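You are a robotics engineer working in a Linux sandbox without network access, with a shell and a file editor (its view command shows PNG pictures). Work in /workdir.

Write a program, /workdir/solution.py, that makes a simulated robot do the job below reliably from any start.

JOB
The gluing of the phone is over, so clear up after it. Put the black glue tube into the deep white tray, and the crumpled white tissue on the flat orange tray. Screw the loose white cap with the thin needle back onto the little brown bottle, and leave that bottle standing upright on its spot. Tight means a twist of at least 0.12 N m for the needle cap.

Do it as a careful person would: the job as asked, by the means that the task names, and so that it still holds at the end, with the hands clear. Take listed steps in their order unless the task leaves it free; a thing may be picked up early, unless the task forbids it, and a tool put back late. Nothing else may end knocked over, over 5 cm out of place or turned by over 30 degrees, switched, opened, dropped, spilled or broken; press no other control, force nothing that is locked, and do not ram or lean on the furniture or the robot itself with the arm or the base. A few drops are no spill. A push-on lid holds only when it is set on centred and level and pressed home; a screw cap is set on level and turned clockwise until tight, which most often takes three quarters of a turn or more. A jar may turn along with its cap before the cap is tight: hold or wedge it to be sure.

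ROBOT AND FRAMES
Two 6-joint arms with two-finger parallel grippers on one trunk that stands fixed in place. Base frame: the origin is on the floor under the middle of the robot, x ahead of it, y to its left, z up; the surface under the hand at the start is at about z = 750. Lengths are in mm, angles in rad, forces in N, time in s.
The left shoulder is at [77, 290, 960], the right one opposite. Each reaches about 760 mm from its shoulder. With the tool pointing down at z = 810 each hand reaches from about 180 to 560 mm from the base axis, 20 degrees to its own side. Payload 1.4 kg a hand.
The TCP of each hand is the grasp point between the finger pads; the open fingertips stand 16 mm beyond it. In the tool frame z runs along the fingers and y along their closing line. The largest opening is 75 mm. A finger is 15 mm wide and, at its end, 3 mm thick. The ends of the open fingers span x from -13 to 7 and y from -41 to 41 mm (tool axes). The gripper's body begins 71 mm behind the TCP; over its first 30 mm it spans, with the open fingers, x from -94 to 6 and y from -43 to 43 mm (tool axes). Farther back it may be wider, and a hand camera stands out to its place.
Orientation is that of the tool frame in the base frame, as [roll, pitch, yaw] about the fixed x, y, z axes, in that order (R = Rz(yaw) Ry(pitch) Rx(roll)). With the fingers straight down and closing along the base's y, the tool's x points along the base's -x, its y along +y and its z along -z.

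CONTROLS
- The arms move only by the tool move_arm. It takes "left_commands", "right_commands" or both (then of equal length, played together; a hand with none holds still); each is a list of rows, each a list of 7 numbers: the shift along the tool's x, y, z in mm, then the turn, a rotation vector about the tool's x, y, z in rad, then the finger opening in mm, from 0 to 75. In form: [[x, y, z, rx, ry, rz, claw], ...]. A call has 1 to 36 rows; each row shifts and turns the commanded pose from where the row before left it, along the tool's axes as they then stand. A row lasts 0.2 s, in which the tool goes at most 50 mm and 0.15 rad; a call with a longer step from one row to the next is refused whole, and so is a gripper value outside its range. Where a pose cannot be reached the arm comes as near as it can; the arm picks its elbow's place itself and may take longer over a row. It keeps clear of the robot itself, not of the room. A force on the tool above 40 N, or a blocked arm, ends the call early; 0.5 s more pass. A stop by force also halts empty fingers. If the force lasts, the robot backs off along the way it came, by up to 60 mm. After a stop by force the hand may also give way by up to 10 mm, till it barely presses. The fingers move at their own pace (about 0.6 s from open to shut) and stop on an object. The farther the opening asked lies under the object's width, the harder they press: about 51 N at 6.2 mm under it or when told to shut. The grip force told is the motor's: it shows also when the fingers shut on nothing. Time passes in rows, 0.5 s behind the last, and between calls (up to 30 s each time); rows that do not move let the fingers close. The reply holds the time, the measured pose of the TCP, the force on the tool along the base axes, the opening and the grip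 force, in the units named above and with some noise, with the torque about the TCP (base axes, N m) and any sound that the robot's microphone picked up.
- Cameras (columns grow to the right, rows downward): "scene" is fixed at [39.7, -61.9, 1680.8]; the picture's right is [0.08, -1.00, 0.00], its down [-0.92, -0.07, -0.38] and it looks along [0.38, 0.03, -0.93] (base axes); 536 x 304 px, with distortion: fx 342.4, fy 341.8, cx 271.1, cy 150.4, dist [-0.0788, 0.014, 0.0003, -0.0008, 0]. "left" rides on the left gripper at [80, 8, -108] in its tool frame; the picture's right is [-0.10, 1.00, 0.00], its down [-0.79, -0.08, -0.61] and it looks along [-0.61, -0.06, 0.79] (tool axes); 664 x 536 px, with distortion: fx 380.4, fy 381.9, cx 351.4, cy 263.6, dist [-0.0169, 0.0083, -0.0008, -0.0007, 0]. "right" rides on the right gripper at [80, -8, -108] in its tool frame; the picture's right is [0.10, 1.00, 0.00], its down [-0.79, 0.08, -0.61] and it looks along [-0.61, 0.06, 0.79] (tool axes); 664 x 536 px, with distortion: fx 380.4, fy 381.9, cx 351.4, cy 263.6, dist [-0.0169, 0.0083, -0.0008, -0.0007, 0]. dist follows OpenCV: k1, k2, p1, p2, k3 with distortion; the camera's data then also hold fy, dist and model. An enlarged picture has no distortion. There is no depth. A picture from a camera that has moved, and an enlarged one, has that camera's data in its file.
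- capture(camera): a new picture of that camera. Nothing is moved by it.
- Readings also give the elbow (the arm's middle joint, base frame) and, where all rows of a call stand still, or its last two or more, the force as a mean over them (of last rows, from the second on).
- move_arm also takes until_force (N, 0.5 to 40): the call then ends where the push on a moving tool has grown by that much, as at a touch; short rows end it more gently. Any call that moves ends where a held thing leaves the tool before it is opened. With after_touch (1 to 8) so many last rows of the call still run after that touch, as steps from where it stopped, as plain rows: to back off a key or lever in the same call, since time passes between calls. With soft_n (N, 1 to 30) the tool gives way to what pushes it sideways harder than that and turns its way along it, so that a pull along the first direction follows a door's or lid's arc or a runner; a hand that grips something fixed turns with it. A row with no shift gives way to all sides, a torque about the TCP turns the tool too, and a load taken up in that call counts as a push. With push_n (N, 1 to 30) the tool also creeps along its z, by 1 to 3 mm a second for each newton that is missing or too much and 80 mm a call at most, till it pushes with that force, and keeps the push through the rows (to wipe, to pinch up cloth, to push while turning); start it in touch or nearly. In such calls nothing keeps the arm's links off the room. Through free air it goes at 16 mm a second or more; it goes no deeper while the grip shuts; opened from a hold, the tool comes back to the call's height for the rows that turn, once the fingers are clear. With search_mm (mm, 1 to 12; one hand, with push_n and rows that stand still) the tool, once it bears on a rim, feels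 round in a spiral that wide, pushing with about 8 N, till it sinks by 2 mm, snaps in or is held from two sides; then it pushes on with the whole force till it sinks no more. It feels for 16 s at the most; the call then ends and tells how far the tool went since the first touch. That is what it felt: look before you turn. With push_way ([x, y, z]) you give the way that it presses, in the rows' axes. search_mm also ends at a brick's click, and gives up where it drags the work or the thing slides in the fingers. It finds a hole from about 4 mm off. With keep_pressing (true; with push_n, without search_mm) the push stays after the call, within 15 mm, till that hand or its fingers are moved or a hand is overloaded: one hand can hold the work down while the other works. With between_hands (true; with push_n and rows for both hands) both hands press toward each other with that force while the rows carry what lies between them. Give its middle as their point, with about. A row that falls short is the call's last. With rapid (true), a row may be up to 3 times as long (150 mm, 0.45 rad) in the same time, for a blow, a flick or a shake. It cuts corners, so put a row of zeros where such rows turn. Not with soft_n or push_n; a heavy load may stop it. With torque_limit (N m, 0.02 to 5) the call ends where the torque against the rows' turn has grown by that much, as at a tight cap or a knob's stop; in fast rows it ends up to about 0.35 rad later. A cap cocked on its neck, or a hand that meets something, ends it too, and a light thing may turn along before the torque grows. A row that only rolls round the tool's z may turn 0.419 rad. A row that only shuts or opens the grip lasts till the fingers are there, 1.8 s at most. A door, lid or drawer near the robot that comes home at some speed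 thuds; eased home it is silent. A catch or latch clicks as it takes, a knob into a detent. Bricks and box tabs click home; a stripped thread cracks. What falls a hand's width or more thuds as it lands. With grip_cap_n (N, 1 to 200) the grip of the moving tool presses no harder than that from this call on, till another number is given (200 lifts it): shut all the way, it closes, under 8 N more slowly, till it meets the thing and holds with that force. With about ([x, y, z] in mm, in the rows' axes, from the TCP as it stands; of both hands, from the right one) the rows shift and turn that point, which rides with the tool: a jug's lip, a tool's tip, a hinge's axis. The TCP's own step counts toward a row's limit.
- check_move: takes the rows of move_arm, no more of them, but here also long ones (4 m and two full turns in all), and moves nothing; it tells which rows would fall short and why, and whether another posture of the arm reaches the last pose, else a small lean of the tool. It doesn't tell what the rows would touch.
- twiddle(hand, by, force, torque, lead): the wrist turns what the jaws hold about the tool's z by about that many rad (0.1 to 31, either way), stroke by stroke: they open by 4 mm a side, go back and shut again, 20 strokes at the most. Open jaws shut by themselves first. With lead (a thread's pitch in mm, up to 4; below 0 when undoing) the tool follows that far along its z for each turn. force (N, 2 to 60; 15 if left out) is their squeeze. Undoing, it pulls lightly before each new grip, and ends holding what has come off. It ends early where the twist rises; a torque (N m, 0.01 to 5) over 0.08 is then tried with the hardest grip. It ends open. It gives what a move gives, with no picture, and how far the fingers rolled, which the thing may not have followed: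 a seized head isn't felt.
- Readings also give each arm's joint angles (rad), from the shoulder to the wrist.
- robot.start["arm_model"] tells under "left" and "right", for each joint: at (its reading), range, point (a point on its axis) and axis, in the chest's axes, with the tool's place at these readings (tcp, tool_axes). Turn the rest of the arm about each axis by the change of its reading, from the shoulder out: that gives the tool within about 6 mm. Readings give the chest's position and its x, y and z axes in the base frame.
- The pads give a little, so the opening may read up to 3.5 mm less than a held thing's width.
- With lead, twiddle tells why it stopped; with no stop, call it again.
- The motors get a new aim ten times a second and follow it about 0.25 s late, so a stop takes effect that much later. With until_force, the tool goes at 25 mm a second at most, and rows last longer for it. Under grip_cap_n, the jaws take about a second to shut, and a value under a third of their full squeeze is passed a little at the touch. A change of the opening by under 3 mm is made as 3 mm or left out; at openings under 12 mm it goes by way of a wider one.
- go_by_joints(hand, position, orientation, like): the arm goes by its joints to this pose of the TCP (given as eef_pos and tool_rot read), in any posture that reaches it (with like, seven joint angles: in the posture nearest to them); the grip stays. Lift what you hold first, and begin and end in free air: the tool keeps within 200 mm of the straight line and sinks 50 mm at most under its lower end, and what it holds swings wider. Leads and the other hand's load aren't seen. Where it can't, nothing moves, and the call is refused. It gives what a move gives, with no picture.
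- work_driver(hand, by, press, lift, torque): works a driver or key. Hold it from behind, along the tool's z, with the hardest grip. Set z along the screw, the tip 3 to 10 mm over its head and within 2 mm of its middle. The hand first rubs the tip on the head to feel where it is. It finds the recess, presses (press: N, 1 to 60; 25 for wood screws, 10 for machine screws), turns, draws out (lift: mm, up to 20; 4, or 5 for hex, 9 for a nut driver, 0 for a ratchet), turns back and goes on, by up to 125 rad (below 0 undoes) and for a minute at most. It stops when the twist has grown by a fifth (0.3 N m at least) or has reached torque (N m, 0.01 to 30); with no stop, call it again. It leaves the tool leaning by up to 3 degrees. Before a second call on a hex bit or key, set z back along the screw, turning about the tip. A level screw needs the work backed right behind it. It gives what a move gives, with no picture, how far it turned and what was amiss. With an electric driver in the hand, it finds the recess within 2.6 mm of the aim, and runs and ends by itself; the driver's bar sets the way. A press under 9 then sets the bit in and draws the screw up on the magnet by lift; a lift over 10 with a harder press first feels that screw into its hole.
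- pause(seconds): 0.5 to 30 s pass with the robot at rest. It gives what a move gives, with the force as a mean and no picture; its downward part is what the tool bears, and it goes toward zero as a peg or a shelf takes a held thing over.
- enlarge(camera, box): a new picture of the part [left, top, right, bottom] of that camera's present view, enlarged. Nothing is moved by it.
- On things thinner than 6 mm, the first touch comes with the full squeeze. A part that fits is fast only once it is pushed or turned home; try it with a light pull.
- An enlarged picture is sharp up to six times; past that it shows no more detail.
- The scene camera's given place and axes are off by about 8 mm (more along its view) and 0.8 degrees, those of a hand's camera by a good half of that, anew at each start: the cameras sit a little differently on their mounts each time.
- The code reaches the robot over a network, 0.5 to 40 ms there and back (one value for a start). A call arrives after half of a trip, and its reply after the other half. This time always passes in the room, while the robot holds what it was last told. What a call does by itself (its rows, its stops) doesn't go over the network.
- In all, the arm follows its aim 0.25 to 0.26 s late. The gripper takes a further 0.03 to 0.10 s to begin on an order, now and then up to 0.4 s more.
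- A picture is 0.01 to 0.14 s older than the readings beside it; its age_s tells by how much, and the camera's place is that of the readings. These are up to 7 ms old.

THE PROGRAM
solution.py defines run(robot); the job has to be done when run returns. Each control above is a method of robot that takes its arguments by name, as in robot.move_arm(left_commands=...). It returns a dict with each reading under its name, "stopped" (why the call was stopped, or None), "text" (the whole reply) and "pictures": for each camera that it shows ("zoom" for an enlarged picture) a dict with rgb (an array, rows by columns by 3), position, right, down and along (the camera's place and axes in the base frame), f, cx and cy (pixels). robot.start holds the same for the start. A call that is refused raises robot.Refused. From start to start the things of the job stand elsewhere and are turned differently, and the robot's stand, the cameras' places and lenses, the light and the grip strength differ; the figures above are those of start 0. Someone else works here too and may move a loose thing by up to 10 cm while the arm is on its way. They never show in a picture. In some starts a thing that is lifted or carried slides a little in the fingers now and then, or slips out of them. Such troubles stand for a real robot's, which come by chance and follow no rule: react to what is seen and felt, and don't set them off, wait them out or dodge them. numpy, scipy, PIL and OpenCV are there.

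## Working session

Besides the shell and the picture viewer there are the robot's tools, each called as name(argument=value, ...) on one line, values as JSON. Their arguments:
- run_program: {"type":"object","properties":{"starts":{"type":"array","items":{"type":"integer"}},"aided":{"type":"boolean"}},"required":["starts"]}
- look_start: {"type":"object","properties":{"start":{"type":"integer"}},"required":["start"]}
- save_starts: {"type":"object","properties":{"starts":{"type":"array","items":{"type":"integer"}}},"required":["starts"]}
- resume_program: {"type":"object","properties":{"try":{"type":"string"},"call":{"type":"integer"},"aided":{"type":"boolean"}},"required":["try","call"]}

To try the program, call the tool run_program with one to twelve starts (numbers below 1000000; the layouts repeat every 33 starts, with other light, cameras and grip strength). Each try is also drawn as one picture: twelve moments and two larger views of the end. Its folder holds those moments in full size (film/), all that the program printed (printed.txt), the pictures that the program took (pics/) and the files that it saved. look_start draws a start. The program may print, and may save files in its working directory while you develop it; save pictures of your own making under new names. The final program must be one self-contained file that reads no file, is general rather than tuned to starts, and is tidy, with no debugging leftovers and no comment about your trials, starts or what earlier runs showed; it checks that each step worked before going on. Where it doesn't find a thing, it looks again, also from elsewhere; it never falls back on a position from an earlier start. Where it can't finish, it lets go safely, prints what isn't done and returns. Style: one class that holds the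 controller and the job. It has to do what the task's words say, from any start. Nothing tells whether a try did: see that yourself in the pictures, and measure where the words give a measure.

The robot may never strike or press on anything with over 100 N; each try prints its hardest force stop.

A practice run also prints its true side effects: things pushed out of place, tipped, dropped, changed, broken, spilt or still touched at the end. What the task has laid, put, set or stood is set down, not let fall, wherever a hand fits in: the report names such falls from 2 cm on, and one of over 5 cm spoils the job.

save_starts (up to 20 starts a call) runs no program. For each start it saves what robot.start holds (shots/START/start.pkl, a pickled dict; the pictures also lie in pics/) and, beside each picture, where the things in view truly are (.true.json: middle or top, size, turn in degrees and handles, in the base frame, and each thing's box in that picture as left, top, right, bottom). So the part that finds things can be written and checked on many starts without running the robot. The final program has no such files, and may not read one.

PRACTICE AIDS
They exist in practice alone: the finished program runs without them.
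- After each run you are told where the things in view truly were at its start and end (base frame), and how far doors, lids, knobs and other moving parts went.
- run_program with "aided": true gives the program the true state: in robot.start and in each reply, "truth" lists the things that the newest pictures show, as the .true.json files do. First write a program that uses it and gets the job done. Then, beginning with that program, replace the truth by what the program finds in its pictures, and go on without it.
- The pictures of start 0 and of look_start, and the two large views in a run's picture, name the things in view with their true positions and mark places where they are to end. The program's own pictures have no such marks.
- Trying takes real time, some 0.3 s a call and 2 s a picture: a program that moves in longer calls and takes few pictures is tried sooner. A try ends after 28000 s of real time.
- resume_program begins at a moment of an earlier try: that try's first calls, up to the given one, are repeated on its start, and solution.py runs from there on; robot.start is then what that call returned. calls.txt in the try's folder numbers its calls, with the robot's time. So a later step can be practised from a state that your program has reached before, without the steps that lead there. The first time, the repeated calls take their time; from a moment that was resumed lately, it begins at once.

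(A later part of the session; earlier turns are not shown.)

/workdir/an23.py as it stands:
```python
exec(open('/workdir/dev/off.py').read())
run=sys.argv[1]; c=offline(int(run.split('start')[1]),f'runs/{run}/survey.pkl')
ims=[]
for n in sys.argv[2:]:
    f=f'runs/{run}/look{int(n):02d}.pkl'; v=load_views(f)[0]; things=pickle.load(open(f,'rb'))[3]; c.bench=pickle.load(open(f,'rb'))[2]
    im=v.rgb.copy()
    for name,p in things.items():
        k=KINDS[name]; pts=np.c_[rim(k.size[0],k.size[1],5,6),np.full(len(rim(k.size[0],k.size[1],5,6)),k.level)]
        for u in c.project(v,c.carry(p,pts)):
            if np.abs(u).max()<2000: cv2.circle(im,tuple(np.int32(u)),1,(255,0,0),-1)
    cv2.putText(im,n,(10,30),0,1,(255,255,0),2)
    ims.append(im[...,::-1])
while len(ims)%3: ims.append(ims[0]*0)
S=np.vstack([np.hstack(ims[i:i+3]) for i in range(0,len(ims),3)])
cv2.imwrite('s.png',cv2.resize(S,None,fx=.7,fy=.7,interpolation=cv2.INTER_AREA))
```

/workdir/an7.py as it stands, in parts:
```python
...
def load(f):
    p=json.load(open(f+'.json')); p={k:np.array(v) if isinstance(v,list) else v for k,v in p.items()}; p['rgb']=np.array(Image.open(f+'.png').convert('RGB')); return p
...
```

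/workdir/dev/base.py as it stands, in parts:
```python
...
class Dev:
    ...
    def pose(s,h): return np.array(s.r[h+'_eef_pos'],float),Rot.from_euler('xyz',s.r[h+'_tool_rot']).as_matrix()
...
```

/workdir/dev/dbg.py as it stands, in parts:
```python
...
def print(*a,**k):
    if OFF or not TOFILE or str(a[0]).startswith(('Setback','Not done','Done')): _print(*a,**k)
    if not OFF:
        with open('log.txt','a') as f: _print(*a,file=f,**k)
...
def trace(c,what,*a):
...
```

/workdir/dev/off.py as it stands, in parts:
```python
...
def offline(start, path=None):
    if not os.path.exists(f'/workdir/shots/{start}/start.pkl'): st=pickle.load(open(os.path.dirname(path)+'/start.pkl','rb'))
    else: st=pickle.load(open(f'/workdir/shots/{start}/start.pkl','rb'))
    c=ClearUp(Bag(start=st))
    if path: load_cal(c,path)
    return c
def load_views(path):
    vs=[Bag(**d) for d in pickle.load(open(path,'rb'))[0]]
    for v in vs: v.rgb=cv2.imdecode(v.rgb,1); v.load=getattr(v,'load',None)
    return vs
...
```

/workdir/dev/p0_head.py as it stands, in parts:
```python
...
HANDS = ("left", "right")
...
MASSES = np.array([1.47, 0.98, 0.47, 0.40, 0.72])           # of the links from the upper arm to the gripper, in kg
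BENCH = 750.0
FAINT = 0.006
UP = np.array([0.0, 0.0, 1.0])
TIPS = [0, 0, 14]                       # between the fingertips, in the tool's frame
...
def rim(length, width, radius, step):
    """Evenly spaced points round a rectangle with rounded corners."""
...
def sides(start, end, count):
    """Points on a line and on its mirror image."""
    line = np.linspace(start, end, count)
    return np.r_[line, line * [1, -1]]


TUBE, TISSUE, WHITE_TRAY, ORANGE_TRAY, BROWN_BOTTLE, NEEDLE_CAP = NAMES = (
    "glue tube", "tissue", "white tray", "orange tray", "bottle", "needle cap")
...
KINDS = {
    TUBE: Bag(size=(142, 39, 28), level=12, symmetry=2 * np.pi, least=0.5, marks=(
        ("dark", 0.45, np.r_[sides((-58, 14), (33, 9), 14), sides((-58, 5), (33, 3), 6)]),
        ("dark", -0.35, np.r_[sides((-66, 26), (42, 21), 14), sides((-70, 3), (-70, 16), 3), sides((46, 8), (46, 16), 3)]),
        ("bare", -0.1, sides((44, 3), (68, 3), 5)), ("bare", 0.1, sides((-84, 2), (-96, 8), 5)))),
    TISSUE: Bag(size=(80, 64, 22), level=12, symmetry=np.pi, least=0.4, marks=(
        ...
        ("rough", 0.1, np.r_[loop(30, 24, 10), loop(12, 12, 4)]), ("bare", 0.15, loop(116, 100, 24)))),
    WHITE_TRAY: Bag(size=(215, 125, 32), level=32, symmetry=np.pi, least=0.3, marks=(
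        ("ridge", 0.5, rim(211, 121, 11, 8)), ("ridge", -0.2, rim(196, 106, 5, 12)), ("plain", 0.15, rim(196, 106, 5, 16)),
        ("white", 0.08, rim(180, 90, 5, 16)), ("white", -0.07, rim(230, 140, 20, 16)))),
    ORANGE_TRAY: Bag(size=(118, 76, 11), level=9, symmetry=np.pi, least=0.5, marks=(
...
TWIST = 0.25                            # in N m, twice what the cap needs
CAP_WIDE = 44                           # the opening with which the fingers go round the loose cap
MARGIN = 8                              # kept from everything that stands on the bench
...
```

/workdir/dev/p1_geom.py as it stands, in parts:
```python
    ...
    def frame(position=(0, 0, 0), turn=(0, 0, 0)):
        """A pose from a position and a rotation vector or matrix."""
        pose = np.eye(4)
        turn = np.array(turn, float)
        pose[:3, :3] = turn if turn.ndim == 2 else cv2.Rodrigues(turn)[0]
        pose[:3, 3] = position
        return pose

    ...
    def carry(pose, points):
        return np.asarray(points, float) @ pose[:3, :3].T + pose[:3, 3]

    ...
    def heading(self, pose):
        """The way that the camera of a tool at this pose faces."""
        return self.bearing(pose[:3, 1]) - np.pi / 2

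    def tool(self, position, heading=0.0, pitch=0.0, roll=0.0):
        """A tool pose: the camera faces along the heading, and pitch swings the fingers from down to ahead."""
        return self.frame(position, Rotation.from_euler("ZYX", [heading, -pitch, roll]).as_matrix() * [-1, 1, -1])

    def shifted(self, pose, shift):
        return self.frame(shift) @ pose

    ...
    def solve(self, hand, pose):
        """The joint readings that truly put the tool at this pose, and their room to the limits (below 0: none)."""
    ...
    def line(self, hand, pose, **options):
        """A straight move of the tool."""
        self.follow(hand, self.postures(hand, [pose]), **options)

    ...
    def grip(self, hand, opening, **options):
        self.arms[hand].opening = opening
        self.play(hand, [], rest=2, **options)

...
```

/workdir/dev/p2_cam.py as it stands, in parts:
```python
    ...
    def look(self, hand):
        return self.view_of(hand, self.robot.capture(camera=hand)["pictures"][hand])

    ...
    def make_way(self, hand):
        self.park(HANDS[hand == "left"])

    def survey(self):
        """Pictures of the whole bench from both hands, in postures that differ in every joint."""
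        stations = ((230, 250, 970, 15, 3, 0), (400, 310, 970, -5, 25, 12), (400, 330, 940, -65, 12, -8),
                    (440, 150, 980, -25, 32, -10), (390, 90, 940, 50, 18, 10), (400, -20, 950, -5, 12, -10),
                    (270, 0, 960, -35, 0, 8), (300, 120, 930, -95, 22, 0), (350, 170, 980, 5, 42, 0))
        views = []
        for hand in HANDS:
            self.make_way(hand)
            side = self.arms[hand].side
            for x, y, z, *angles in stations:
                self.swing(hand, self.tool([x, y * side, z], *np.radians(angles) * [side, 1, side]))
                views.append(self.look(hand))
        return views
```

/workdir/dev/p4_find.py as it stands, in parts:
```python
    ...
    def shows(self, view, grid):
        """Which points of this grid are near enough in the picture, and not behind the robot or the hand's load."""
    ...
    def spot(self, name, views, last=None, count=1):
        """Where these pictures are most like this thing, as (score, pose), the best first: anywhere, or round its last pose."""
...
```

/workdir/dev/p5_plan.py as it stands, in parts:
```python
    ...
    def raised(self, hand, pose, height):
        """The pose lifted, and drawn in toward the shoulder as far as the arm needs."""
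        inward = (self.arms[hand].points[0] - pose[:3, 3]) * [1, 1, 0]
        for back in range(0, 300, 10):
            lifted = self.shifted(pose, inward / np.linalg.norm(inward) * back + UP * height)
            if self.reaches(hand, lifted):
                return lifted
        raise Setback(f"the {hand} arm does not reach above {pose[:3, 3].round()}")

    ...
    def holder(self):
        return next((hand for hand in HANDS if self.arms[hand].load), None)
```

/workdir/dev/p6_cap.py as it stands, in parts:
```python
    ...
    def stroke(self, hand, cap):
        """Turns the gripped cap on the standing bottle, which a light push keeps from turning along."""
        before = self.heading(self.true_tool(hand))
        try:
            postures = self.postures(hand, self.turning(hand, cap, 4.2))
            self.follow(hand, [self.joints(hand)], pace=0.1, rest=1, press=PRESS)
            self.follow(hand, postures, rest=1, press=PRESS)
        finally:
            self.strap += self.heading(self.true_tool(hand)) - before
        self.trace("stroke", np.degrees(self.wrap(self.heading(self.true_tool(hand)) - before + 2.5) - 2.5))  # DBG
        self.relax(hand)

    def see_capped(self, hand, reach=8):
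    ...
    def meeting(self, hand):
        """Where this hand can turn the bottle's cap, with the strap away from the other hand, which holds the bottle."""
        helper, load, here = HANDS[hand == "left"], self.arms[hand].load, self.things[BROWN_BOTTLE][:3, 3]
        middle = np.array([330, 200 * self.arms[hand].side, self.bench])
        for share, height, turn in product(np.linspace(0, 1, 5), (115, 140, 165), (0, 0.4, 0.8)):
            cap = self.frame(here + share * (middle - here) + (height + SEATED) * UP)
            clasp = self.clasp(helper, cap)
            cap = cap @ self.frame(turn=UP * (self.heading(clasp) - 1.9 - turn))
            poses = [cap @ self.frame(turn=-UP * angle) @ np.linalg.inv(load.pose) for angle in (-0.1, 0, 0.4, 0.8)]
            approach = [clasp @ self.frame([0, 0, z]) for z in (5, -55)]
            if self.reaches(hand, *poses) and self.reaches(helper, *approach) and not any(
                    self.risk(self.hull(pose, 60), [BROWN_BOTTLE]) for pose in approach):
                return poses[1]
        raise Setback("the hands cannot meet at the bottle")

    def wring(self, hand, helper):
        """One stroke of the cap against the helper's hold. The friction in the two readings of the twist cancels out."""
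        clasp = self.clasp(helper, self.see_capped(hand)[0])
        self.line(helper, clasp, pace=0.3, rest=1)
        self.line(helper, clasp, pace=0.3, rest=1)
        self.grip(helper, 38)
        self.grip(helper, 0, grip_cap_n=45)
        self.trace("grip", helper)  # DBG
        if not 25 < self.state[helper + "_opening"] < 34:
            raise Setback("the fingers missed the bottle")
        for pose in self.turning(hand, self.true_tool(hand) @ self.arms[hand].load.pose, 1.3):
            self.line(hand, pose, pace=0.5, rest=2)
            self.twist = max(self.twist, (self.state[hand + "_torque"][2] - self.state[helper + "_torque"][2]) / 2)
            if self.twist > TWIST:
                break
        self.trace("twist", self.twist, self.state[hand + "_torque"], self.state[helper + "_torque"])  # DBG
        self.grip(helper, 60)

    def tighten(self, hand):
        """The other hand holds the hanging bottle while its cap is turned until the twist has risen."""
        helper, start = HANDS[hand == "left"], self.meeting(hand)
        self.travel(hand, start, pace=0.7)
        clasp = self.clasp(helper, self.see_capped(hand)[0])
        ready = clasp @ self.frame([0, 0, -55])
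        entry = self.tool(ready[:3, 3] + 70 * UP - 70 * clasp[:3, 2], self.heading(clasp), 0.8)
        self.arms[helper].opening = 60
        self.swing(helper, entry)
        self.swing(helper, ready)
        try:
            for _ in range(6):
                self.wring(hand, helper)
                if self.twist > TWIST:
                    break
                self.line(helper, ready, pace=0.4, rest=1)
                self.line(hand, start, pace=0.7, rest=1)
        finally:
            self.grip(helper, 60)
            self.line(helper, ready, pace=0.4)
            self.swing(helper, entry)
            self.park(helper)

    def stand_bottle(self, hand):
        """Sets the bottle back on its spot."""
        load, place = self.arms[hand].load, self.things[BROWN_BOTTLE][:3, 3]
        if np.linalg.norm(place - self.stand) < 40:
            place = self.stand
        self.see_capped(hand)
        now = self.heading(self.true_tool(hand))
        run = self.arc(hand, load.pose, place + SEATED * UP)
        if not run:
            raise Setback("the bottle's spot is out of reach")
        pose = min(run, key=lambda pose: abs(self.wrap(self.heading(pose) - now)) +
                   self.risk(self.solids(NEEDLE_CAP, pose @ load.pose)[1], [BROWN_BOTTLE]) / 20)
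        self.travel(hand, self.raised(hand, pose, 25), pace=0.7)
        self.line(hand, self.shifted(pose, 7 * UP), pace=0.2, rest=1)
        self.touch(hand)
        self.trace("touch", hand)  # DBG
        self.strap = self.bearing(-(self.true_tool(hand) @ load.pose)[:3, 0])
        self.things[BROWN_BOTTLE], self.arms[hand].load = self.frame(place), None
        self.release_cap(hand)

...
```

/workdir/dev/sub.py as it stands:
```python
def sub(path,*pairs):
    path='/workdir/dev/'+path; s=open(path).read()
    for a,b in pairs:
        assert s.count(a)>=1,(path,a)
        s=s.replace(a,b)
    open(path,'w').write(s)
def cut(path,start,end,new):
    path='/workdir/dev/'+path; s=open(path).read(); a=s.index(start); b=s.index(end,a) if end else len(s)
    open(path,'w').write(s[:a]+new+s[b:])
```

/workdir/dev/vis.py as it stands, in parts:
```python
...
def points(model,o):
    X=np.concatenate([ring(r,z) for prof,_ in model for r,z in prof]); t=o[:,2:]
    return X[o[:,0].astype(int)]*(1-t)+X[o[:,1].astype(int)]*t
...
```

```bash
cd /workdir && cat > /tmp/p.py <<'E'
exec(open('dev/sub.py').read())
sub('p0_head.py',('BENCH = 750.0\nFAINT = 0.006\n','BENCH = 750.0\nFAINT = 0.008                           # the change of tone a millimetre at which an edge counts by half\n'),
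('''level=32, symmetry=np.pi, least=0.3, marks=(
        ("ridge", 0.5, rim(211, 121, 11, 8)), ("ridge", -0.2, rim(196, 106, 5, 12)), ("plain", 0.15, rim(196, 106, 5, 16)),
        ("white", 0.08, rim(180, 90, 5, 16)), ("white", -0.07, rim(230, 140, 20, 16)))),''',
'''level=28, symmetry=np.pi, least=0.45, marks=(
        ("across", -0.42, sides((-95, 61.5), (95, 61.5), 25)), ("across", 0.28, sides((50, 106.5), (-50, 106.5), 14)[:, ::-1]),
        ("ridge", 0.1, rim(211, 121, 11, 8)), ("ridge", -0.08, rim(196, 106, 5, 12)), ("plain", 0.12, rim(196, 106, 5, 16)))),'''))
E
python /tmp/p.py
cat > an38.py <<'E'
exec(open('/workdir/dev/off.py').read())
name=NAMES[int(sys.argv[1])]
for run in sys.argv[2:]:
    s=int(run.split('start')[1]); c=offline(s,f'runs/{run}/survey.pkl'); out=[]
    for f in sorted(glob.glob(f'runs/{run}/look*.pkl')):
        v=load_views(f)[0]; _,_,c.bench,things=pickle.load(open(f,'rb'))[:4]
        if name not in things: continue
        c.bench-=2; last=things[name]; kind=KINDS[name]
        vis=c.shows(v,c.carry(last, np.insert(kind.marks[0][2], 2, kind.level, axis=1))[None]).mean()
        if vis>0.3:
            sc,p=c.spot(name,[v],last)[0]; out.append('%s v%.1f %.2f %s'%(f[-6:-4],vis,sc,(p-last)[:2,3].round()))
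    print(run,out)
E
python an38.py 2 033_start1 033_start3 042_start2 042_start14
```

```text
033_start1 ['01 v0.4 0.58 [ 9. 27.]', '03 v0.5 0.78 [ 5. -1.]', '04 v0.7 0.56 [4. 1.]', '05 v0.7 0.84 [1. 4.]', '06 v0.7 0.83 [1. 4.]', '07 v0.4 0.74 [6. 3.]', '13 v0.4 0.71 [5. 1.]', '18 v0.5 0.72 [4. 2.]']
033_start3 ['02 v0.4 0.69 [ 2. -2.]', '04 v0.3 0.48 [-17.  22.]', '07 v0.5 0.70 [ 3. -6.]', '08 v0.6 0.60 [ -4. -14.]', '09 v0.6 0.59 [ -2. -11.]', '10 v0.4 0.46 [ 5. -2.]', '11 v0.5 0.48 [-11. -46.]', '12 v0.4 0.49 [ 4. -1.]', '13 v0.4 0.49 [6. 1.]', '14 v0.4 0.47 [ 5. -0.]', '15 v0.4 0.47 [ 4. -0.]', '16 v0.4 0.47 [-1. -5.]', '17 v0.4 0.48 [ 3. -2.]', '19 v0.4 0.39 [-5.  1.]', '20 v0.5 0.60 [16.  9.]', '21 v0.5 0.65 [12.  5.]', '22 v0.4 0.44 [ 4. -1.]']
042_start2 ['03 v0.4 0.53 [-31.  39.]', '07 v0.7 0.61 [4. 3.]', '08 v0.7 0.78 [ 1. -4.]', '09 v0.7 0.77 [ 1. -4.]', '10 v0.4 0.59 [10. -3.]']
042_start14 ['01 v0.4 0.59 [ 8. 27.]', '03 v0.7 0.58 [5. 1.]', '04 v0.7 0.77 [0. 1.]', '05 v0.7 0.77 [0. 0.]']
```

```bash
cd /workdir && cat > /tmp/p.py <<'E'
exec(open('dev/sub.py').read())
sub('p2_cam.py',('''                self.swing(hand, self.tool([x, y * side, z], *np.radians(angles) * [side, 1, side]))
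                views.append(self.look(hand))
''','''                pose = self.tool([x, y * side, z], *np.radians(angles) * [side, 1, side])
                if self.solve(hand, pose)[1] > 0:
                    self.swing(hand, pose)
                    views.append(self.look(hand))
'''))
sub('p5_plan.py',('''        """The pose lifted, and drawn in toward the shoulder as far as the arm needs."""
        inward = (self.arms[hand].points[0] - pose[:3, 3]) * [1, 1, 0]
        for back in range(0, 300, 10):
            lifted = self.shifted(pose, inward / np.linalg.norm(inward) * back + UP * height)
''','''        """The pose lifted, and drawn in toward the shoulder as far as the arm needs, or else with the fingers swung out."""
        inward = (self.arms[hand].points[0] - pose[:3, 3]) * [1, 1, 0]
        inward /= np.linalg.norm(inward)
        for swing, back in product((0, 0.12, 0.25), range(0, 300, 10)):
            lifted = self.frame(pose[:3, 3] + inward * back + UP * height, np.cross(UP, inward) * swing) @ self.frame(turn=pose[:3, :3])
'''))
sub('p6_cap.py',('''        """Where this hand can turn the bottle's cap, with the strap away from the other hand, which holds the bottle."""''',
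'''        """Where this hand can turn the bottle's cap while the other holds the bottle, which neither it nor the strap meets."""'''),
('''        middle = np.array([330, 200 * self.arms[hand].side, self.bench])
        for share, height, turn in product(np.linspace(0, 1, 5), (115, 140, 165), (0, 0.4, 0.8)):
''','''        side = self.arms[hand].side
        middle = np.array([330, 200 * side, self.bench])
        for share, height in product(np.linspace(0, 1, 5), (115, 140, 165, 190)):
'''),
('''            cap = cap @ self.frame(turn=UP * (self.heading(clasp) - 1.9 - turn))
''','''            cap = cap @ self.frame(turn=UP * (self.heading(clasp) + np.pi - 1.15 * side + WRING / 2))
'''),
('''for angle in (-0.1, 0, 0.4, 0.8)]''','''for angle in (-0.1, 0, WRING / 2)]'''),
('''self.arms[hand].load.pose, 1.3):''','''self.arms[hand].load.pose, WRING):'''),
('''                self.wring(hand, helper)
                if self.twist > TWIST:
                    break
                self.line(helper, ready, pace=0.4, rest=1)
                self.line(hand, start, pace=0.7, rest=1)
''','''                self.wring(hand, helper)
                self.line(helper, ready, pace=0.4, rest=1)
                self.line(hand, start, pace=0.7, rest=1)
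                if self.twist > TWIST:
                    break
'''),
('''        finally:
            self.grip(helper, 60)
            self.line(helper, ready, pace=0.4)
            self.swing(helper, entry)
''','''        except (Setback, self.robot.Refused):
            self.grip(helper, 60)
            self.line(helper, ready, pace=0.4)
            raise
        finally:
            self.swing(helper, entry)
'''),
('''        load, place = self.arms[hand].load, self.things[BROWN_BOTTLE][:3, 3]
        if np''','''        load, place = self.arms[hand].load, self.things[BROWN_BOTTLE][:3, 3]
        self.make_way(hand)
        if np'''))
sub('p0_head.py',('CAP_WIDE = 44 ','WRING = 1.05                            # how far one hand turns the cap, in rad, before the other grips the bottle anew\nCAP_WIDE = 44 '))
E
python /tmp/p.py
cat > an31.py <<'E'
exec(open('/workdir/dev/off.py').read())
for run,snap in (('042_start14','f038'),('042_start14','f057'),('042_start2','f026')):
    s=int(run.split('start')[1]); c=offline(s,f'runs/{run}/survey.pkl')
    _,arms,c.bench,c.things,more=pickle.load(open(f'runs/{run}/{snap}.pkl','rb'))
    for h in HANDS: vars(c.arms[h]).update(arms[h])
    c.clutter=pickle.load(open(f'runs/{run}/clutter.pkl','rb'))
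    hand=c.holder(); b=c.things[BROWN_BOTTLE]
    for p in ((0,0),(-100,100),(100,-100),(-100,-100),(80,80)):
        c.things[BROWN_BOTTLE]=c.shifted(b,[*p,0])
        try: c.trace('pick',hand,0,c.meeting(hand))
        except Setback as e: print(e)
p=c.tool([350,-95,766],np.radians(51),np.radians(-13)); c.trace('pick','right',0,c.raised('right',p,90))
E
python an31.py; dev/mk.sh main.py
```

```text
0.0 pick left (377,97,224|h34 p0 r1)
0.0 pick left (325,93,248|h39 p0 r1)
0.0 pick left (379,124,199|h36 p0 r1)
0.0 pick left (329,124,224|h40 p0 r1)
0.0 pick left (417,137,174|h33 p0 r1)
0.0 pick right (354,-152,199|h39 p-0 r-0)
0.0 pick right (329,-127,224|h38 p-0 r-0)
0.0 pick right (428,-153,174|h45 p-0 r-0)
0.0 pick right (328,-130,224|h37 p-0 r-0)
0.0 pick right (374,-132,224|h42 p-0 r-0)
0.0 pick right (382,-207,173|h65 p0 r-2)
0.0 pick right (294,-130,248|h61 p0 r-2)
0.0 pick right (482,-307,173|h67 p0 r-2)
0.0 pick right (282,-307,198|h53 p0 r-2)
0.0 pick right (462,-127,173|h76 p0 r-2)
0.0 pick right (350,-95,110|h51 p-13 r0)
```

run_program(starts=[3,22,15,27,23,5], aided=true)

```text
start 3: the program ran to its end; ended at 472 s after 324 calls; force stops 0; side effects: none; picture: runs/043_start3/film.png
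truly, at the start (base frame, mm): black glue tube middle [592.0, 137.0, 760.0], turned 161.0 degrees; white tray top [654.0, -38.0, 753.0], turned -139.0 degrees; crumpled tissue middle [638.0, 267.0, 758.0]; silicone parts tray middle [442.0, 196.0, 755.0], turned 65.0 degrees; needle bottle middle [337.0, -150.0, 774.0], turned -89.0 degrees; alcohol pad tin middle [424.0, -219.0, 757.0], turned 45.0 degrees; lid middle [541.0, -220.0, 860.0], turned -135.0 degrees; cleaning sponge middle [353.0, -283.0, 761.0]; needle cap middle [482.0, -6.0, 763.0], turned 48.0 degrees; alcohol bottle middle [541.0, -220.0, 806.0], turned -135.0 degrees; big plastic cup middle [503.0, -275.0, 785.0], turned 45.0 degrees; lid middle [593.0, -188.0, 831.0], turned -135.0 degrees; small plastic cup middle [458.0, -317.0, 770.0], turned 45.0 degrees; flux bottle middle [593.0, -188.0, 791.0], turned -135.0 degrees; spare battery middle [399.0, -357.0, 752.0], turned 49.0 degrees; cap of the black glue tube middle [577.0, 195.0, 766.0], turned 161.0 degrees
truly, at the end (base frame, mm): black glue tube middle [644.0, -47.0, 764.0], turned -33.0 degrees; white tray top [654.0, -38.0, 753.0], turned -139.0 degrees; crumpled tissue middle [448.0, 197.0, 766.0]; silicone parts tray middle [442.0, 196.0, 755.0], turned 65.0 degrees; needle bottle middle [329.0, -153.0, 774.0], turned 11.0 degrees; toothbrush middle [251.0, -378.0, 758.0], turned 49.0 degrees; spare battery middle [307.0, -442.0, 752.0], turned 40.0 degrees; heating plate middle [170.0, -594.0, 790.0], turned 45.0 degrees; cleaning sponge middle [353.0, -283.0, 761.0]; spare battery middle [399.0, -357.0, 752.0], turned 49.0 degrees; small plastic cup middle [458.0, -317.0, 770.0], turned 45.0 degrees; needle cap middle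 [343.0, -139.0, 798.0], turned -102.0 degrees; alcohol pad tin middle [424.0, -219.0, 757.0], turned 45.0 degrees; job sheet middle [457.0, -585.0, 752.0], its own corners [[452.0, -672.0, 750.0], [539.0, -614.0, 752.0], [462.0, -497.0, 752.0], [375.0, -555.0, 752.0]], 100% lying open; big plastic cup middle [503.0, -275.0, 785.0], turned 45.0 degrees; lid middle [541.0, -220.0, 860.0], turned -135.0 degrees
truly, parts that move: holder jaw slides from 0 (shut) to 35 (open) mm: -0 at the start, -0 to -0 on the way, -0 at the end
Done.

start 22: the program ran to its end; ended at 746 s after 458 calls; force stops 0; side effects: none; picture: runs/043_start22/film.png
truly, at the start (base frame, mm): black glue tube middle [592.0, 137.0, 760.0], turned 161.0 degrees; white tray top [675.0, -62.0, 753.0], turned 45.0 degrees; crumpled tissue middle [638.0, 267.0, 758.0]; silicone parts tray middle [320.0, 68.0, 755.0], turned 76.0 degrees; needle bottle middle [452.0, -67.0, 774.0], turned -6.0 degrees; alcohol pad tin middle [424.0, -219.0, 757.0], turned 45.0 degrees; cleaning sponge middle [353.0, -283.0, 761.0]; lid middle [541.0, -220.0, 860.0], turned -135.0 degrees; alcohol bottle middle [541.0, -220.0, 806.0], turned -135.0 degrees; big plastic cup middle [503.0, -275.0, 785.0], turned 45.0 degrees; needle cap middle [482.0, -6.0, 763.0], turned 48.0 degrees; small plastic cup middle [458.0, -317.0, 770.0], turned 45.0 degrees; lid middle [593.0, -188.0, 831.0], turned -135.0 degrees; spare battery middle [399.0, -357.0, 752.0], turned 49.0 degrees; flux bottle middle [593.0, -188.0, 791.0], turned -135.0 degrees; toothbrush middle [251.0, -378.0, 758.0], turned 49.0 degrees
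truly, at the end (base frame, mm): black glue tube middle [669.0, -77.0, 764.0], turned 145.0 degrees; white tray top [675.0, -62.0, 753.0], turned 45.0 degrees; crumpled tissue middle [305.0, 59.0, 767.0]; silicone parts tray middle [320.0, 68.0, 755.0], turned 76.0 degrees; needle bottle middle [447.0, -71.0, 774.0], turned 105.0 degrees; toothbrush middle [251.0, -378.0, 758.0], turned 49.0 degrees; spare battery middle [307.0, -442.0, 752.0], turned 40.0 degrees; heating plate middle [170.0, -594.0, 790.0], turned 45.0 degrees; cleaning sponge middle [353.0, -283.0, 761.0]; spare battery middle [399.0, -357.0, 752.0], turned 49.0 degrees; heat dial middle [242.0, -624.0, 777.0], turned to 0.0 degrees (shut 0.0, open 180.0); small plastic cup middle [458.0, -317.0, 770.0], turned 45.0 degrees; alcohol pad tin middle [424.0, -219.0, 757.0], turned 45.0 degrees; big plastic cup middle [503.0, -275.0, 785.0], turned 45.0 degrees; job sheet middle [457.0, -585.0, 752.0], its own corners [[452.0, -672.0, 750.0], [539.0, -614.0, 752.0], [462.0, -497.0, 752.0], [375.0, -555.0, 752.0]], 100% lying open; lid middle [541.0, -220.0, 860.0], turned -135.0 degrees
truly, parts that move: heat dial turns from 0 (shut) to 180 (open) degrees: 0 at the start, 0 to 0 on the way, 0 at the end; holder jaw slides from 0 (shut) to 35 (open) mm: -0 at the start, -0 to -0 on the way, -0 at the end; fan switch slides from 0 (shut) to 6 (open) mm: 0 at the start, 0 to 0 on the way, 0 at the end
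Setback: the right arm fell short
Setback: the tissue has slipped out
Setback: the fingers missed the cap
Setback: the cap is not seen on the bottle
Setback: the cap is not seen on the bottle
Setback: the cap is not seen on the bottle
Done.

start 15: the program ran to its end; ended at 385 s after 248 calls; force stops 0; side effects: none; picture: runs/043_start15/film.png
truly, at the start (base frame, mm): black glue tube middle [321.0, 116.0, 760.0], turned -154.0 degrees; white tray top [521.0, 33.0, 753.0], turned 90.0 degrees; crumpled tissue middle [262.0, 240.0, 758.0]; silicone parts tray middle [186.0, -142.0, 755.0], turned 38.0 degrees; needle bottle middle [294.0, -232.0, 774.0], turned -129.0 degrees; lid middle [340.0, 440.0, 782.0], turned 90.0 degrees; lid middle [340.0, 380.0, 782.0], turned 90.0 degrees; tip cleaner jar middle [340.0, 440.0, 767.0], turned 90.0 degrees; solder mask jar middle [340.0, 380.0, 767.0], turned 90.0 degrees; lid middle [340.0, 320.0, 782.0], turned 90.0 degrees; solder paste jar middle [340.0, 320.0, 767.0], turned 90.0 degrees; needle cap middle [345.0, -63.0, 763.0], turned 93.0 degrees; lid middle [538.0, -173.0, 860.0], turned -90.0 degrees; solder station plug middle [470.0, 505.0, 783.0], turned 90.0 degrees; bench power supply middle [487.0, 368.0, 803.0], turned 90.0 degrees; alcohol pad tin middle [455.0, -255.0, 757.0], turned 90.0 degrees
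truly, at the end (base frame, mm): black glue tube middle [523.0, 43.0, 764.0], turned -18.0 degrees; white tray top [521.0, 33.0, 753.0], turned 90.0 degrees; crumpled tissue middle [201.0, -135.0, 767.0]; silicone parts tray middle [186.0, -142.0, 755.0], turned 38.0 degrees; needle bottle middle [298.0, -233.0, 774.0], turned -57.0 degrees; lid middle [340.0, 380.0, 782.0], turned 90.0 degrees; lid middle [340.0, 440.0, 782.0], turned 90.0 degrees; lid middle [340.0, 320.0, 782.0], turned 90.0 degrees; solder mask jar middle [340.0, 380.0, 767.0], turned 90.0 degrees; tip cleaner jar middle [340.0, 440.0, 767.0], turned 90.0 degrees; solder paste jar middle [340.0, 320.0, 767.0], turned 90.0 degrees; needle cap middle [314.0, -220.0, 798.0], turned -109.0 degrees; bench power supply middle [487.0, 368.0, 803.0], turned 90.0 degrees; solder station plug middle [470.0, 505.0, 783.0], turned 90.0 degrees; cleaning sponge middle [450.0, -350.0, 761.0]; toothbrush middle [445.0, -490.0, 758.0], turned 94.0 degrees
truly, parts that move: focus knob turns from -150 (shut) to 150 (open) degrees: -0.8 at the start, -0.8 to -0.8 on the way, -0.8 at the end; fan switch slides from 0 (shut) to 6 (open) mm: 0 at the start, 0 to 0 on the way, 0 at the end
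Setback: the left arm was stopped: stopped in row 6 (left hand): the held thing left the tool; the commanded pose is now the measured one
Setback: the glue tube has been moved
Done.

start 27: the program ran to its end; ended at 372 s after 250 calls; force stops 0; side effects: none; picture: runs/043_start27/film.png
truly, at the start (base frame, mm): black glue tube middle [321.0, 116.0, 760.0], turned -154.0 degrees; white tray top [521.0, 33.0, 753.0], turned 90.0 degrees; crumpled tissue middle [262.0, 240.0, 758.0]; silicone parts tray middle [185.0, -75.0, 755.0], turned 18.0 degrees; needle bottle middle [284.0, -195.0, 774.0], turned 49.0 degrees; cap of the black glue tube middle [270.0, 146.0, 766.0], turned -154.0 degrees; power supply plug middle [455.0, 225.0, 783.0], turned 90.0 degrees; needle cap middle [345.0, -63.0, 763.0], turned 93.0 degrees; lid middle [340.0, 320.0, 782.0], turned 90.0 degrees; solder paste jar middle [340.0, 320.0, 767.0], turned 90.0 degrees; white tray middle [521.0, 33.0, 766.0], turned 90.0 degrees; power supply mains cord middle [481.0, 270.0, 763.0]; test lead end middle [549.0, 174.0, 754.0], turned 90.0 degrees; lid middle [340.0, 380.0, 782.0], turned 90.0 degrees; lid middle [538.0, -173.0, 860.0], turned -90.0 degrees; solder mask jar middle [340.0, 380.0, 767.0], turned 90.0 degrees
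truly, at the end (base frame, mm): black glue tube middle [506.0, 35.0, 764.0], turned -11.0 degrees; white tray top [519.0, 34.0, 753.0], turned 90.0 degrees; crumpled tissue middle [195.0, -69.0, 766.0]; silicone parts tray middle [185.0, -75.0, 755.0], turned 18.0 degrees; needle bottle middle [276.0, -200.0, 774.0], turned 98.0 degrees; lid middle [340.0, 440.0, 782.0], turned 90.0 degrees; lid middle [340.0, 380.0, 782.0], turned 90.0 degrees; lid middle [340.0, 320.0, 782.0], turned 90.0 degrees; tip cleaner jar middle [340.0, 440.0, 767.0], turned 90.0 degrees; solder mask jar middle [340.0, 380.0, 767.0], turned 90.0 degrees; solder paste jar middle [340.0, 320.0, 767.0], turned 90.0 degrees; needle cap middle [292.0, -187.0, 798.0], turned -106.0 degrees; cleaning sponge middle [450.0, -350.0, 761.0]; toothbrush middle [445.0, -490.0, 758.0], turned 94.0 degrees; bench power supply middle [487.0, 368.0, 803.0], turned 90.0 degrees; solder station plug middle [470.0, 505.0, 783.0], turned 90.0 degrees
truly, parts that move: focus knob turns from -150 (shut) to 150 (open) degrees: -0.8 at the start, -0.8 to -0.8 on the way, -0.8 at the end; fan switch slides from 0 (shut) to 6 (open) mm: 0 at the start, 0 to 0 on the way, 0 at the end; fan rotor turns from 0 (shut) to 360 (open) degrees: 0 at the start, 0 to 0 on the way, 0 at the end; lamp switch slides from 0 (shut) to 6 (open) mm: -0 at the start, -0 to -0 on the way, -0 at the end
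Done.

start 23: the program ran to its end; ended at 878 s after 559 calls; force stops 0; side effects: needle bottle tipped; needle bottle was pushed out of place; picture: runs/043_start23/film.png
truly, at the start (base frame, mm): black glue tube middle [592.0, 138.0, 760.0], turned 161.0 degrees; white tray top [675.0, -62.0, 753.0], turned 45.0 degrees; crumpled tissue middle [638.0, 268.0, 758.0]; silicone parts tray middle [339.0, 95.0, 755.0], turned -44.0 degrees; needle bottle middle [424.0, -33.0, 774.0], turned -175.0 degrees; alcohol pad tin middle [424.0, -219.0, 757.0], turned 45.0 degrees; cleaning sponge middle [353.0, -283.0, 761.0]; lid middle [541.0, -220.0, 860.0], turned -135.0 degrees; needle cap middle [482.0, -5.0, 763.0], turned 48.0 degrees; alcohol bottle middle [541.0, -220.0, 806.0], turned -135.0 degrees; big plastic cup middle [503.0, -275.0, 785.0], turned 45.0 degrees; cap of the black glue tube middle [577.0, 195.0, 766.0], turned 161.0 degrees; lid middle [593.0, -188.0, 831.0], turned -135.0 degrees; small plastic cup middle [458.0, -317.0, 770.0], turned 45.0 degrees; spare battery middle [400.0, -357.0, 752.0], turned 49.0 degrees; flux bottle middle [593.0, -188.0, 791.0], turned -135.0 degrees
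truly, at the end (base frame, mm): black glue tube middle [509.0, 186.0, 760.0], turned 79.0 degrees; white tray top [675.0, -62.0, 753.0], turned 45.0 degrees; crumpled tissue middle [319.0, 59.0, 767.0]; silicone parts tray middle [303.0, 69.0, 755.0], turned -49.0 degrees; needle bottle middle [477.0, -2.0, 765.0], turned 99.0 degrees; toothbrush middle [251.0, -378.0, 758.0], turned 49.0 degrees; spare battery middle [308.0, -442.0, 752.0], turned 40.0 degrees; heating plate middle [170.0, -594.0, 790.0], turned 45.0 degrees; heat dial middle [242.0, -624.0, 777.0], turned to 0.0 degrees (shut 0.0, open 180.0); cleaning sponge middle [353.0, -283.0, 761.0]; spare battery middle [400.0, -357.0, 752.0], turned 49.0 degrees; small plastic cup middle [458.0, -317.0, 770.0], turned 45.0 degrees; alcohol pad tin middle [424.0, -219.0, 757.0], turned 45.0 degrees; job sheet middle [457.0, -584.0, 752.0], its own corners [[452.0, -672.0, 750.0], [540.0, -614.0, 752.0], [462.0, -497.0, 752.0], [375.0, -555.0, 752.0]], 100% lying open; big plastic cup middle [503.0, -275.0, 785.0], turned 45.0 degrees; cap of the black glue tube middle [453.0, 166.0, 766.0], turned 79.0 degrees
truly, parts that move: heat dial turns from 0 (shut) to 180 (open) degrees: 0 at the start, 0 to 0 on the way, 0 at the end; holder jaw slides from 0 (shut) to 35 (open) mm: -0 at the start, -0 to -0 on the way, -0 at the end
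Setback: the left arm was stopped: stopped in row 6 (left hand): the held thing left the tool; the commanded pose is now the measured one
Setback: the glue tube has been moved
Setback: the fingers missed the glue tube
Setback: the fingers missed the glue tube
Setback: the fingers missed the glue tube
Setback: the fingers missed the glue tube
Setback: the fingers missed the glue tube
Setback: the fingers missed the glue tube
Setback: the fingers missed the glue tube
Setback: the tissue has slipped out
Setback: the orange tray has been moved
Setback: the cap is not seen to sit well in the fingers
Setback: the bottle is no longer where it was
Setback: the right arm fell short
Setback: the right arm fell short
Setback: the right arm fell short
Setback: the right arm fell short
Setback: the right arm fell short
Setback: the right arm was stopped: stopped in row 4 (right hand): the arm was blocked; the commanded pose is now the measured one
Setback: the right arm fell short
Setback: the right arm fell short
Setback: the right arm fell short
Setback: the right arm fell short
Setback: the right arm fell short
Setback: the right arm fell short
Not done: the glue tube is not in the white tray; the cap is not tight on the standing bottle

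start 5: the program ran to its end; ended at 957 s after 458 calls; force stops 0; side effects: none; picture: runs/043_start5/film.png
truly, at the start (base frame, mm): black glue tube middle [592.0, 137.0, 760.0], turned 161.0 degrees; white tray top [675.0, -62.0, 753.0], turned 45.0 degrees; crumpled tissue middle [638.0, 267.0, 758.0]; silicone parts tray middle [397.0, 155.0, 755.0], turned 53.0 degrees; needle bottle middle [405.0, -115.0, 774.0], turned 105.0 degrees; lid middle [541.0, -220.0, 860.0], turned -135.0 degrees; alcohol pad tin middle [424.0, -219.0, 757.0], turned 45.0 degrees; cleaning sponge middle [353.0, -283.0, 761.0]; alcohol bottle middle [541.0, -220.0, 806.0], turned -135.0 degrees; big plastic cup middle [503.0, -275.0, 785.0], turned 45.0 degrees; needle cap middle [482.0, -6.0, 763.0], turned 48.0 degrees; small plastic cup middle [458.0, -317.0, 770.0], turned 45.0 degrees; lid middle [593.0, -188.0, 831.0], turned -135.0 degrees; spare battery middle [399.0, -357.0, 752.0], turned 49.0 degrees; toothbrush middle [251.0, -378.0, 758.0], turned 49.0 degrees; flux bottle middle [593.0, -188.0, 791.0], turned -135.0 degrees
truly, at the end (base frame, mm): black glue tube middle [584.0, 126.0, 760.0], turned 68.0 degrees; white tray top [675.0, -62.0, 753.0], turned 45.0 degrees; crumpled tissue middle [405.0, 159.0, 766.0]; silicone parts tray middle [397.0, 155.0, 755.0], turned 53.0 degrees; needle bottle middle [404.0, -120.0, 774.0], turned 32.0 degrees; toothbrush middle [251.0, -378.0, 758.0], turned 49.0 degrees; spare battery middle [307.0, -442.0, 752.0], turned 40.0 degrees; heating plate middle [170.0, -594.0, 790.0], turned 45.0 degrees; cleaning sponge middle [353.0, -283.0, 761.0]; spare battery middle [399.0, -357.0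, 752.0], turned 49.0 degrees; small plastic cup middle [458.0, -317.0, 770.0], turned 45.0 degrees; alcohol pad tin middle [424.0, -219.0, 757.0], turned 45.0 degrees; job sheet middle [457.0, -585.0, 752.0], its own corners [[452.0, -672.0, 750.0], [539.0, -614.0, 752.0], [462.0, -497.0, 752.0], [375.0, -555.0, 752.0]], 100% lying open; big plastic cup middle [503.0, -275.0, 785.0], turned 45.0 degrees; needle cap middle [399.0, -140.0, 798.0], turned 108.0 degrees; lid middle [541.0, -220.0, 860.0], turned -135.0 degrees
truly, parts that move: holder jaw slides from 0 (shut) to 35 (open) mm: -0 at the start, -0 to -0 on the way, -0 at the end
Not done: the glue tube is not in the white tray
```

```bash
cd /workdir; cat runs/043_start5/log.txt | grep -v -E "^\S+ [0-9]+ (held|bottle|capped|loose)|over" | cut -c1-150 | head -32;  cat runs/043_start23/log.txt | cut -c1-170 | head -120
```

```text
60.5 bench 740.8 {'glue tube': '(581,156,0|99)', 'tissue': '(623,282,0|-0)', 'white tray': '(679,-40,0|48)', 'orange tray': '(395,165,0|55)', 'bottle'
60.5 pick left (581,159,18|h-261 p-10 r0)
89.0 see glue tube 0.85 (590,161,0|107) d [9. 5.]
92.4 see glue tube 0.80 (585,158,0|103) d [-6. -3.]
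109.3 grip (583,163,16|h-256 p-10 r0) 29.8 26.9 [-0.5, -0.5, -0.6]
110.7 put None
110.7 relay None
146.8 touch (587,160,16|h-257 p-10 r-1) 29.8 27.3 [5.7, -0.1, -0.4]
153.0 see glue tube 0.85 (591,152,0|106) d [ 3. -5.]
153.0 pick left (590,155,19|h-74 p30 r-0)
163.2 see glue tube 0.76 (586,167,0|106) d [-4. 14.]
165.2 see glue tube 0.61 (586,166,0|107) d [ 0. -1.]
176.5 grip (586,168,16|h-73 p30 r-0) 29.4 27.5 [6.1, -1.2, 0.2]
177.6 put None
177.6 relay None
213.8 touch (589,168,15|h-73 p30 r1) 29.4 27.6 [2.4, -1.1, -0.4]
219.3 see glue tube 0.78 (590,167,0|106) d [1. 1.]
219.3 pick left (589,166,23|h-73 p10 r8)
225.1 see glue tube 0.84 (591,163,0|105) d [ 1. -4.]
227.3 see glue tube 0.82 (589,167,0|106) d [-2.  4.]
236.3 grip (589,166,21|h-73 p10 r8) 28.6 26.2 [4.2, -1.0, 0.0]
237.6 put None
237.6 relay None
273.7 touch (594,164,21|h-73 p11 r9) 28.6 26.7 [-5.1, 2.1, 0.2]
279.4 see glue tube 0.84 (597,159,0|104) d [ 2. -6.]
279.4 pick left (596,162,19|h-76 p38 r0)
284.7 see glue tube 0.74 (599,165,0|103) d [2. 7.]
286.7 see glue tube 0.49 (599,164,0|104) d [-1. -1.]
297.3 see glue tube 0.87 (591,159,0|104) d [-8. -7.]
314.3 grip (590,163,15|h-75 p38 r0) 29.5 27.3 [-1.1, 0.0, 0.8]
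315.6 put None
315.6 relay None
60.3 bench 740.8 {'glue tube': '(582,150,0|98)', 'tissue': '(624,281,0|-13)', 'white tray': '(676,-50,0|47)', 'orange tray': '(339,101,0|-42)', 'bottle': '(428,-24,0|-2)'
60.3 pick left (581,153,18|h-262 p-10 r-0)
88.0 see glue tube 0.81 (590,153,0|105) d [8. 3.]
90.1 see glue tube 0.77 (590,154,0|107) d [-0.  1.]
106.0 grip (590,157,16|h-253 p-10 r-0) 29.9 23.4 [-2.3, -0.2, 0.2]
108.4 put None
108.4 relay 17.4 (468,177,18|h-131 p-10 r0)
Setback: the left arm was stopped: stopped in row 6 (left hand): the held thing left the tool; the commanded pose is now the measured one
128.5 pick right (471,173,25|h-263 p39 r-12)
155.1 see glue tube 0.61 (353,117,0|131) d [-120.  -60.]
Setback: the glue tube has been moved
159.1 pick right (355,115,19|h-229 p38 r0)
181.2 see glue tube 0.61 (352,118,0|132) d [-1.  1.]
186.0 see glue tube 0.70 (236,36,0|159) d [-115.  -82.]
197.2 see glue tube 0.61 (353,118,0|132) d [ 1. -0.]
216.9 grip (355,114,27|h-228 p38 r-0) 2.3 31.1 [-2.6, -1.4, -0.1]
Setback: the fingers missed the glue tube
221.3 pick right (355,115,19|h-228 p38 r0)
239.4 see glue tube 0.61 (341,107,0|130) d [-12. -11.]
244.3 see glue tube 0.70 (228,28,0|157) d [-112.  -79.]
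255.3 see glue tube 0.62 (341,107,0|129) d [-0.  0.]
274.8 grip (344,105,28|h-231 p38 r-0) 2.3 31.3 [2.6, 2.1, 0.0]
Setback: the fingers missed the glue tube
279.1 pick right (344,105,23|h-226 p38 r6)
298.1 see glue tube 0.61 (330,98,0|128) d [-11.  -8.]
302.9 see glue tube 0.55 (212,12,0|87) d [-118.  -86.]
313.7 see glue tube 0.60 (331,98,0|127) d [ 1. -0.]
335.7 grip (334,97,26|h-228 p38 r6) 2.3 31.0 [-3.3, -2.7, -0.4]
Setback: the fingers missed the glue tube
340.3 pick right (331,95,25|h-243 p39 r-12)
359.5 see glue tube 0.58 (319,88,0|128) d [-12. -10.]
363.7 see glue tube 0.34 (344,73,0|130) d [ 25. -15.]
373.7 see glue tube 0.61 (319,88,0|128) d [-0.  0.]
391.6 grip (320,86,36|h-242 p39 r-12) 0.0 24.5 [0.6, -0.5, -1.3]
Setback: the fingers missed the glue tube
396.5 pick right (320,85,23|h-237 p38 r-6)
413.6 see glue tube 0.61 (319,89,0|128) d [0. 0.]
418.1 see glue tube 0.34 (363,56,0|130) d [ 44. -33.]
428.6 see glue tube 0.59 (320,88,0|127) d [ 1. -0.]
445.2 grip (321,85,31|h-238 p38 r-6) 0.0 29.9 [0.4, -0.4, -1.6]
Setback: the fingers missed the glue tube
449.7 pick right (321,85,23|h-237 p38 r-6)
466.8 see glue tube 0.59 (319,89,0|127) d [-0.  1.]
471.2 see glue tube 0.35 (362,54,0|128) d [ 43. -35.]
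481.8 see glue tube 0.60 (319,89,0|127) d [0. 0.]
500.7 grip (321,86,32|h-238 p38 r-6) 0.0 20.7 [0.3, -0.3, -0.9]
Setback: the fingers missed the glue tube
505.2 pick right (321,86,23|h-238 p38 r-6)
522.6 see glue tube 0.59 (319,89,0|127) d [-0.  0.]
527.0 see glue tube 0.35 (360,57,0|128) d [ 41. -33.]
537.6 see glue tube 0.60 (319,89,0|127) d [-0. -0.]
556.5 grip (321,87,33|h-238 p38 r-6) 0.0 27.8 [-1.3, 0.0, -2.2]
Setback: the fingers missed the glue tube
561.2 pick left (622,280,19|h17 p30 r0)
573.1 see tissue 0.70 (621,285,0|7) d [-3.  4.]
575.6 see tissue 0.42 (620,281,0|7) d [-2. -5.]
590.4 grip (622,278,21|h38 p30 r-0) 24.8 1.5 [1.7, -0.2, 0.3]
Setback: the tissue has slipped out
595.8 pick left (611,279,19|h7 p20 r0)
598.5 see tissue 0.78 (602,292,0|10) d [-10.  13.]
600.2 see tissue 0.70 (602,293,0|-1) d [0. 1.]
611.0 grip (602,292,15|h-0 p20 r-0) 25.3 2.3 [5.4, 0.2, -0.6]
612.2 put 37.4 (338,102,19|h-42 p20 r0)
625.2 see orange tray 0.86 (305,75,0|-48) d [-34. -26.]
Setback: the orange tray has been moved
625.2 put 38.2 (314,65,19|h-33 p20 r0)
636.9 see orange tray 0.91 (304,75,0|-49) d [-1.  0.]
644.5 touch (311,65,29|h-34 p20 r-0) 25.3 3.1 [-1.4, 0.7, 1.4]
651.6 see tissue 0.75 (328,63,0|-19) d [17. -3.]
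660.4 see tissue 0.64 (323,63,0|-12) d [12. -3.]
660.4 see orange tray 0.63 (303,76,0|-49) d [-1.  1.]
660.4 pick right (503,9,21|h6 p17 r0)
670.7 1 loose (504,8,-1|16) 0.82 2.22
672.4 2 loose (503,8,-0|8) 0.83 2.24
673.7 3 loose (503,9,-1|8) 0.83 2.12
678.9 4 loose (503,8,0|8) 0.84 2.22
683.2 aim [ 0.32  0.21 -0.64] 1.31
685.9 grip (501,8,20|h8 p17 r0) 17.7 60.1 [-1.2, -1.5, -0.2]
687.2 5 held [-0.7  -0.02 -0.71  5.11 -0.97 19.24] 0.51 2.21
Setback: the cap is not seen to sit well in the fingers
693.6 touch (499,7,20|h8 p16 r-0) 17.7 60.1 [1.9, 1.5, 0.4]
699.3 pick right (496,7,19|h0 p22 r0)
701.6 6 loose (500,9,-0|10) 0.82 2.18
703.4 7 loose (500,9,-0|10) 0.88 2.25
704.7 8 loose (500,9,-1|9) 0.87 2.22
709.8 9 loose (498,8,1|8) 0.78 2.18
713.9 aim [ 0.56 -0.08 -0.24] 1.25
716.2 grip (497,8,20|h8 p21 r0) 17.5 60.1 [-3.7, -3.1, 0.1]
717.5 10 held [-0.66 -0.07 -0.75  4.16  0.75 19.17] 0.86 2.19
728.0 11 held [-0.7  -0.07 -0.71  5.29  0.65 18.14] 0.92 1.53
728.0 12 bottle [428.54 -25.49 739.16] 0.88 1.34
728.0 over [-2.48 -1.6  41.64] 3.68
733.6 13 held [-0.67 -0.07 -0.74  4.25  0.66 19.17] 0.84 2.06
733.6 14 bottle [428.18 -25.09 739.07] 0.98 1.47
733.6 over [ 0.55  1.68 18.43] 3.34
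735.9 15 held [-0.71 -0.07 -0.7   5.64  0.64 17.71] 0.77 2.09
735.9 16 bottle [428.18 -25.11 739.36] 0.94 1.54
735.9 over [ 0.89 -1.19  7.96] 3.15
741.3 17 held [-0.65 -0.07 -0.75  3.93  0.69 19.45] 0.84 2.01
741.3 18 bottle [428.68 -24.53 739.6 ] 0.95 1.56
741.3 over [-2.32  2.35  1.79] 5.13
746.9 19 held [-0.67 -0.07 -0.74  4.42  0.69 18.99] 0.84 2.05
746.9 20 bottle [428.37 -25.51 739.41] 0.95 1.5
746.9 over [ 0.77 -0.18  2.95] 0.99
748.3 21 held [-0.7  -0.07 -0.72  5.21  0.68 18.19] 0.83 2.02
748.3 22 bottle [428.3  -25.09 739.38] 0.96 1.5
748.3 over [ 1.69 -0.61  0.07] 2.89
754.3 23 held [-0.66 -0.06 -0.75  4.07  0.7  19.29] 0.81 1.99
754.3 24 bottle [428.68 -24.85 739.93] 0.97 1.52
754.3 over [-1.18  1.28  1.93] 3.61
759.5 25 held [-0.7  -0.06 -0.71  5.29  0.64 18.14] 0.84 2.02
759.5 26 bottle [428.52 -25.45 739.74] 0.97 1.31
759.5 over [3.06 0.29 2.61] 3.17
764.7 27 held [-0.67 -0.06 -0.74  4.43  0.65 19.  ] 0.79 1.98
764.7 28 bottle [426.22 -21.16 739.17] 0.65 1.53
764.7 over [ 2.66 -4.81  1.23] 2.77
770.1 29 held [-0.67 -0.06 -0.74  4.41  0.68 18.98] 0.87 2.0
770.1 30 bottle [428.39 -25.04 739.7 ] 0.92 1.52
770.1 over [-2.93  4.72  2.19] 0.06
773.2 31 held [-0.71 -0.06 -0.7   5.7   0.58 17.69] 0.81 2.0
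```

```bash
cd /workdir && sed -n 120,150p runs/043_start23/log.txt | cut -c1-170; python an23.py 043_start23 1 2 3 4 5 6 7 8 9
```

```text
773.2 31 held [-0.71 -0.06 -0.7   5.7   0.58 17.69] 0.81 2.0
773.2 32 bottle [428.67 -24.98 739.95] 0.95 1.5
773.2 over [ 0.99 -1.49  2.61] 3.35
778.6 33 held [-0.65 -0.06 -0.76  3.94  0.62 19.44] 0.85 1.86
778.6 34 bottle [428.43 -24.97 739.74] 0.97 1.56
778.6 over [-3.65  2.15  1.61] 5.7
784.4 35 held [-0.7  -0.06 -0.72  5.25  0.6  18.13] 0.81 2.02
784.4 36 bottle [428.38 -25.06 739.85] 0.99 1.55
784.4 over [ 0.28 -2.11  0.94] 3.24
788.6 37 held [-0.66 -0.05 -0.75  3.98  0.64 19.46] 0.83 1.93
788.6 38 bottle [428.45 -24.89 739.43] 0.94 1.52
788.6 over [-1.45  1.9   3.38] 3.44
792.8 39 held [-0.71 -0.05 -0.71  5.33  0.6  18.15] 0.86 1.97
792.8 40 bottle [428.2  -25.14 739.61] 0.97 1.52
792.8 over [ 1.15 -1.13  1.83] 3.08
798.2 41 held [-0.65 -0.05 -0.75  4.03  0.63 19.34] 0.85 1.99
798.2 42 bottle [428.13 -25.09 739.89] 0.96 1.55
798.2 over [-1.23  1.3   1.42] 4.48
800.6 43 held [-0.71 -0.03 -0.7   5.42  0.48 17.78] 0.86 1.97
800.6 44 bottle [428.34 -24.79 739.86] 0.95 1.5
800.6 over [ 1.04 -2.24  2.54] 4.18
804.1 45 held [-0.66 -0.03 -0.75  4.04  0.53 19.12] 0.84 1.97
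804.1 46 bottle [428.2  -24.91 739.41] 0.93 1.48
804.1 over [-1.08  1.78  2.63] 4.26
809.7 47 held [-0.71 -0.03 -0.71  5.41  0.48 17.74] 0.83 2.0
809.7 48 bottle [422.24 -10.96 740.88] 0.46 1.45
811.2 see bottle 0.69 (391,23,0|-3) d [-38.  48.]
822.1 see bottle 0.40 (309,-141,0|-1) d [-119. -116.]
Setback: the bottle is no longer where it was
Setback: the right arm fell short
Setback: the right arm fell short
```

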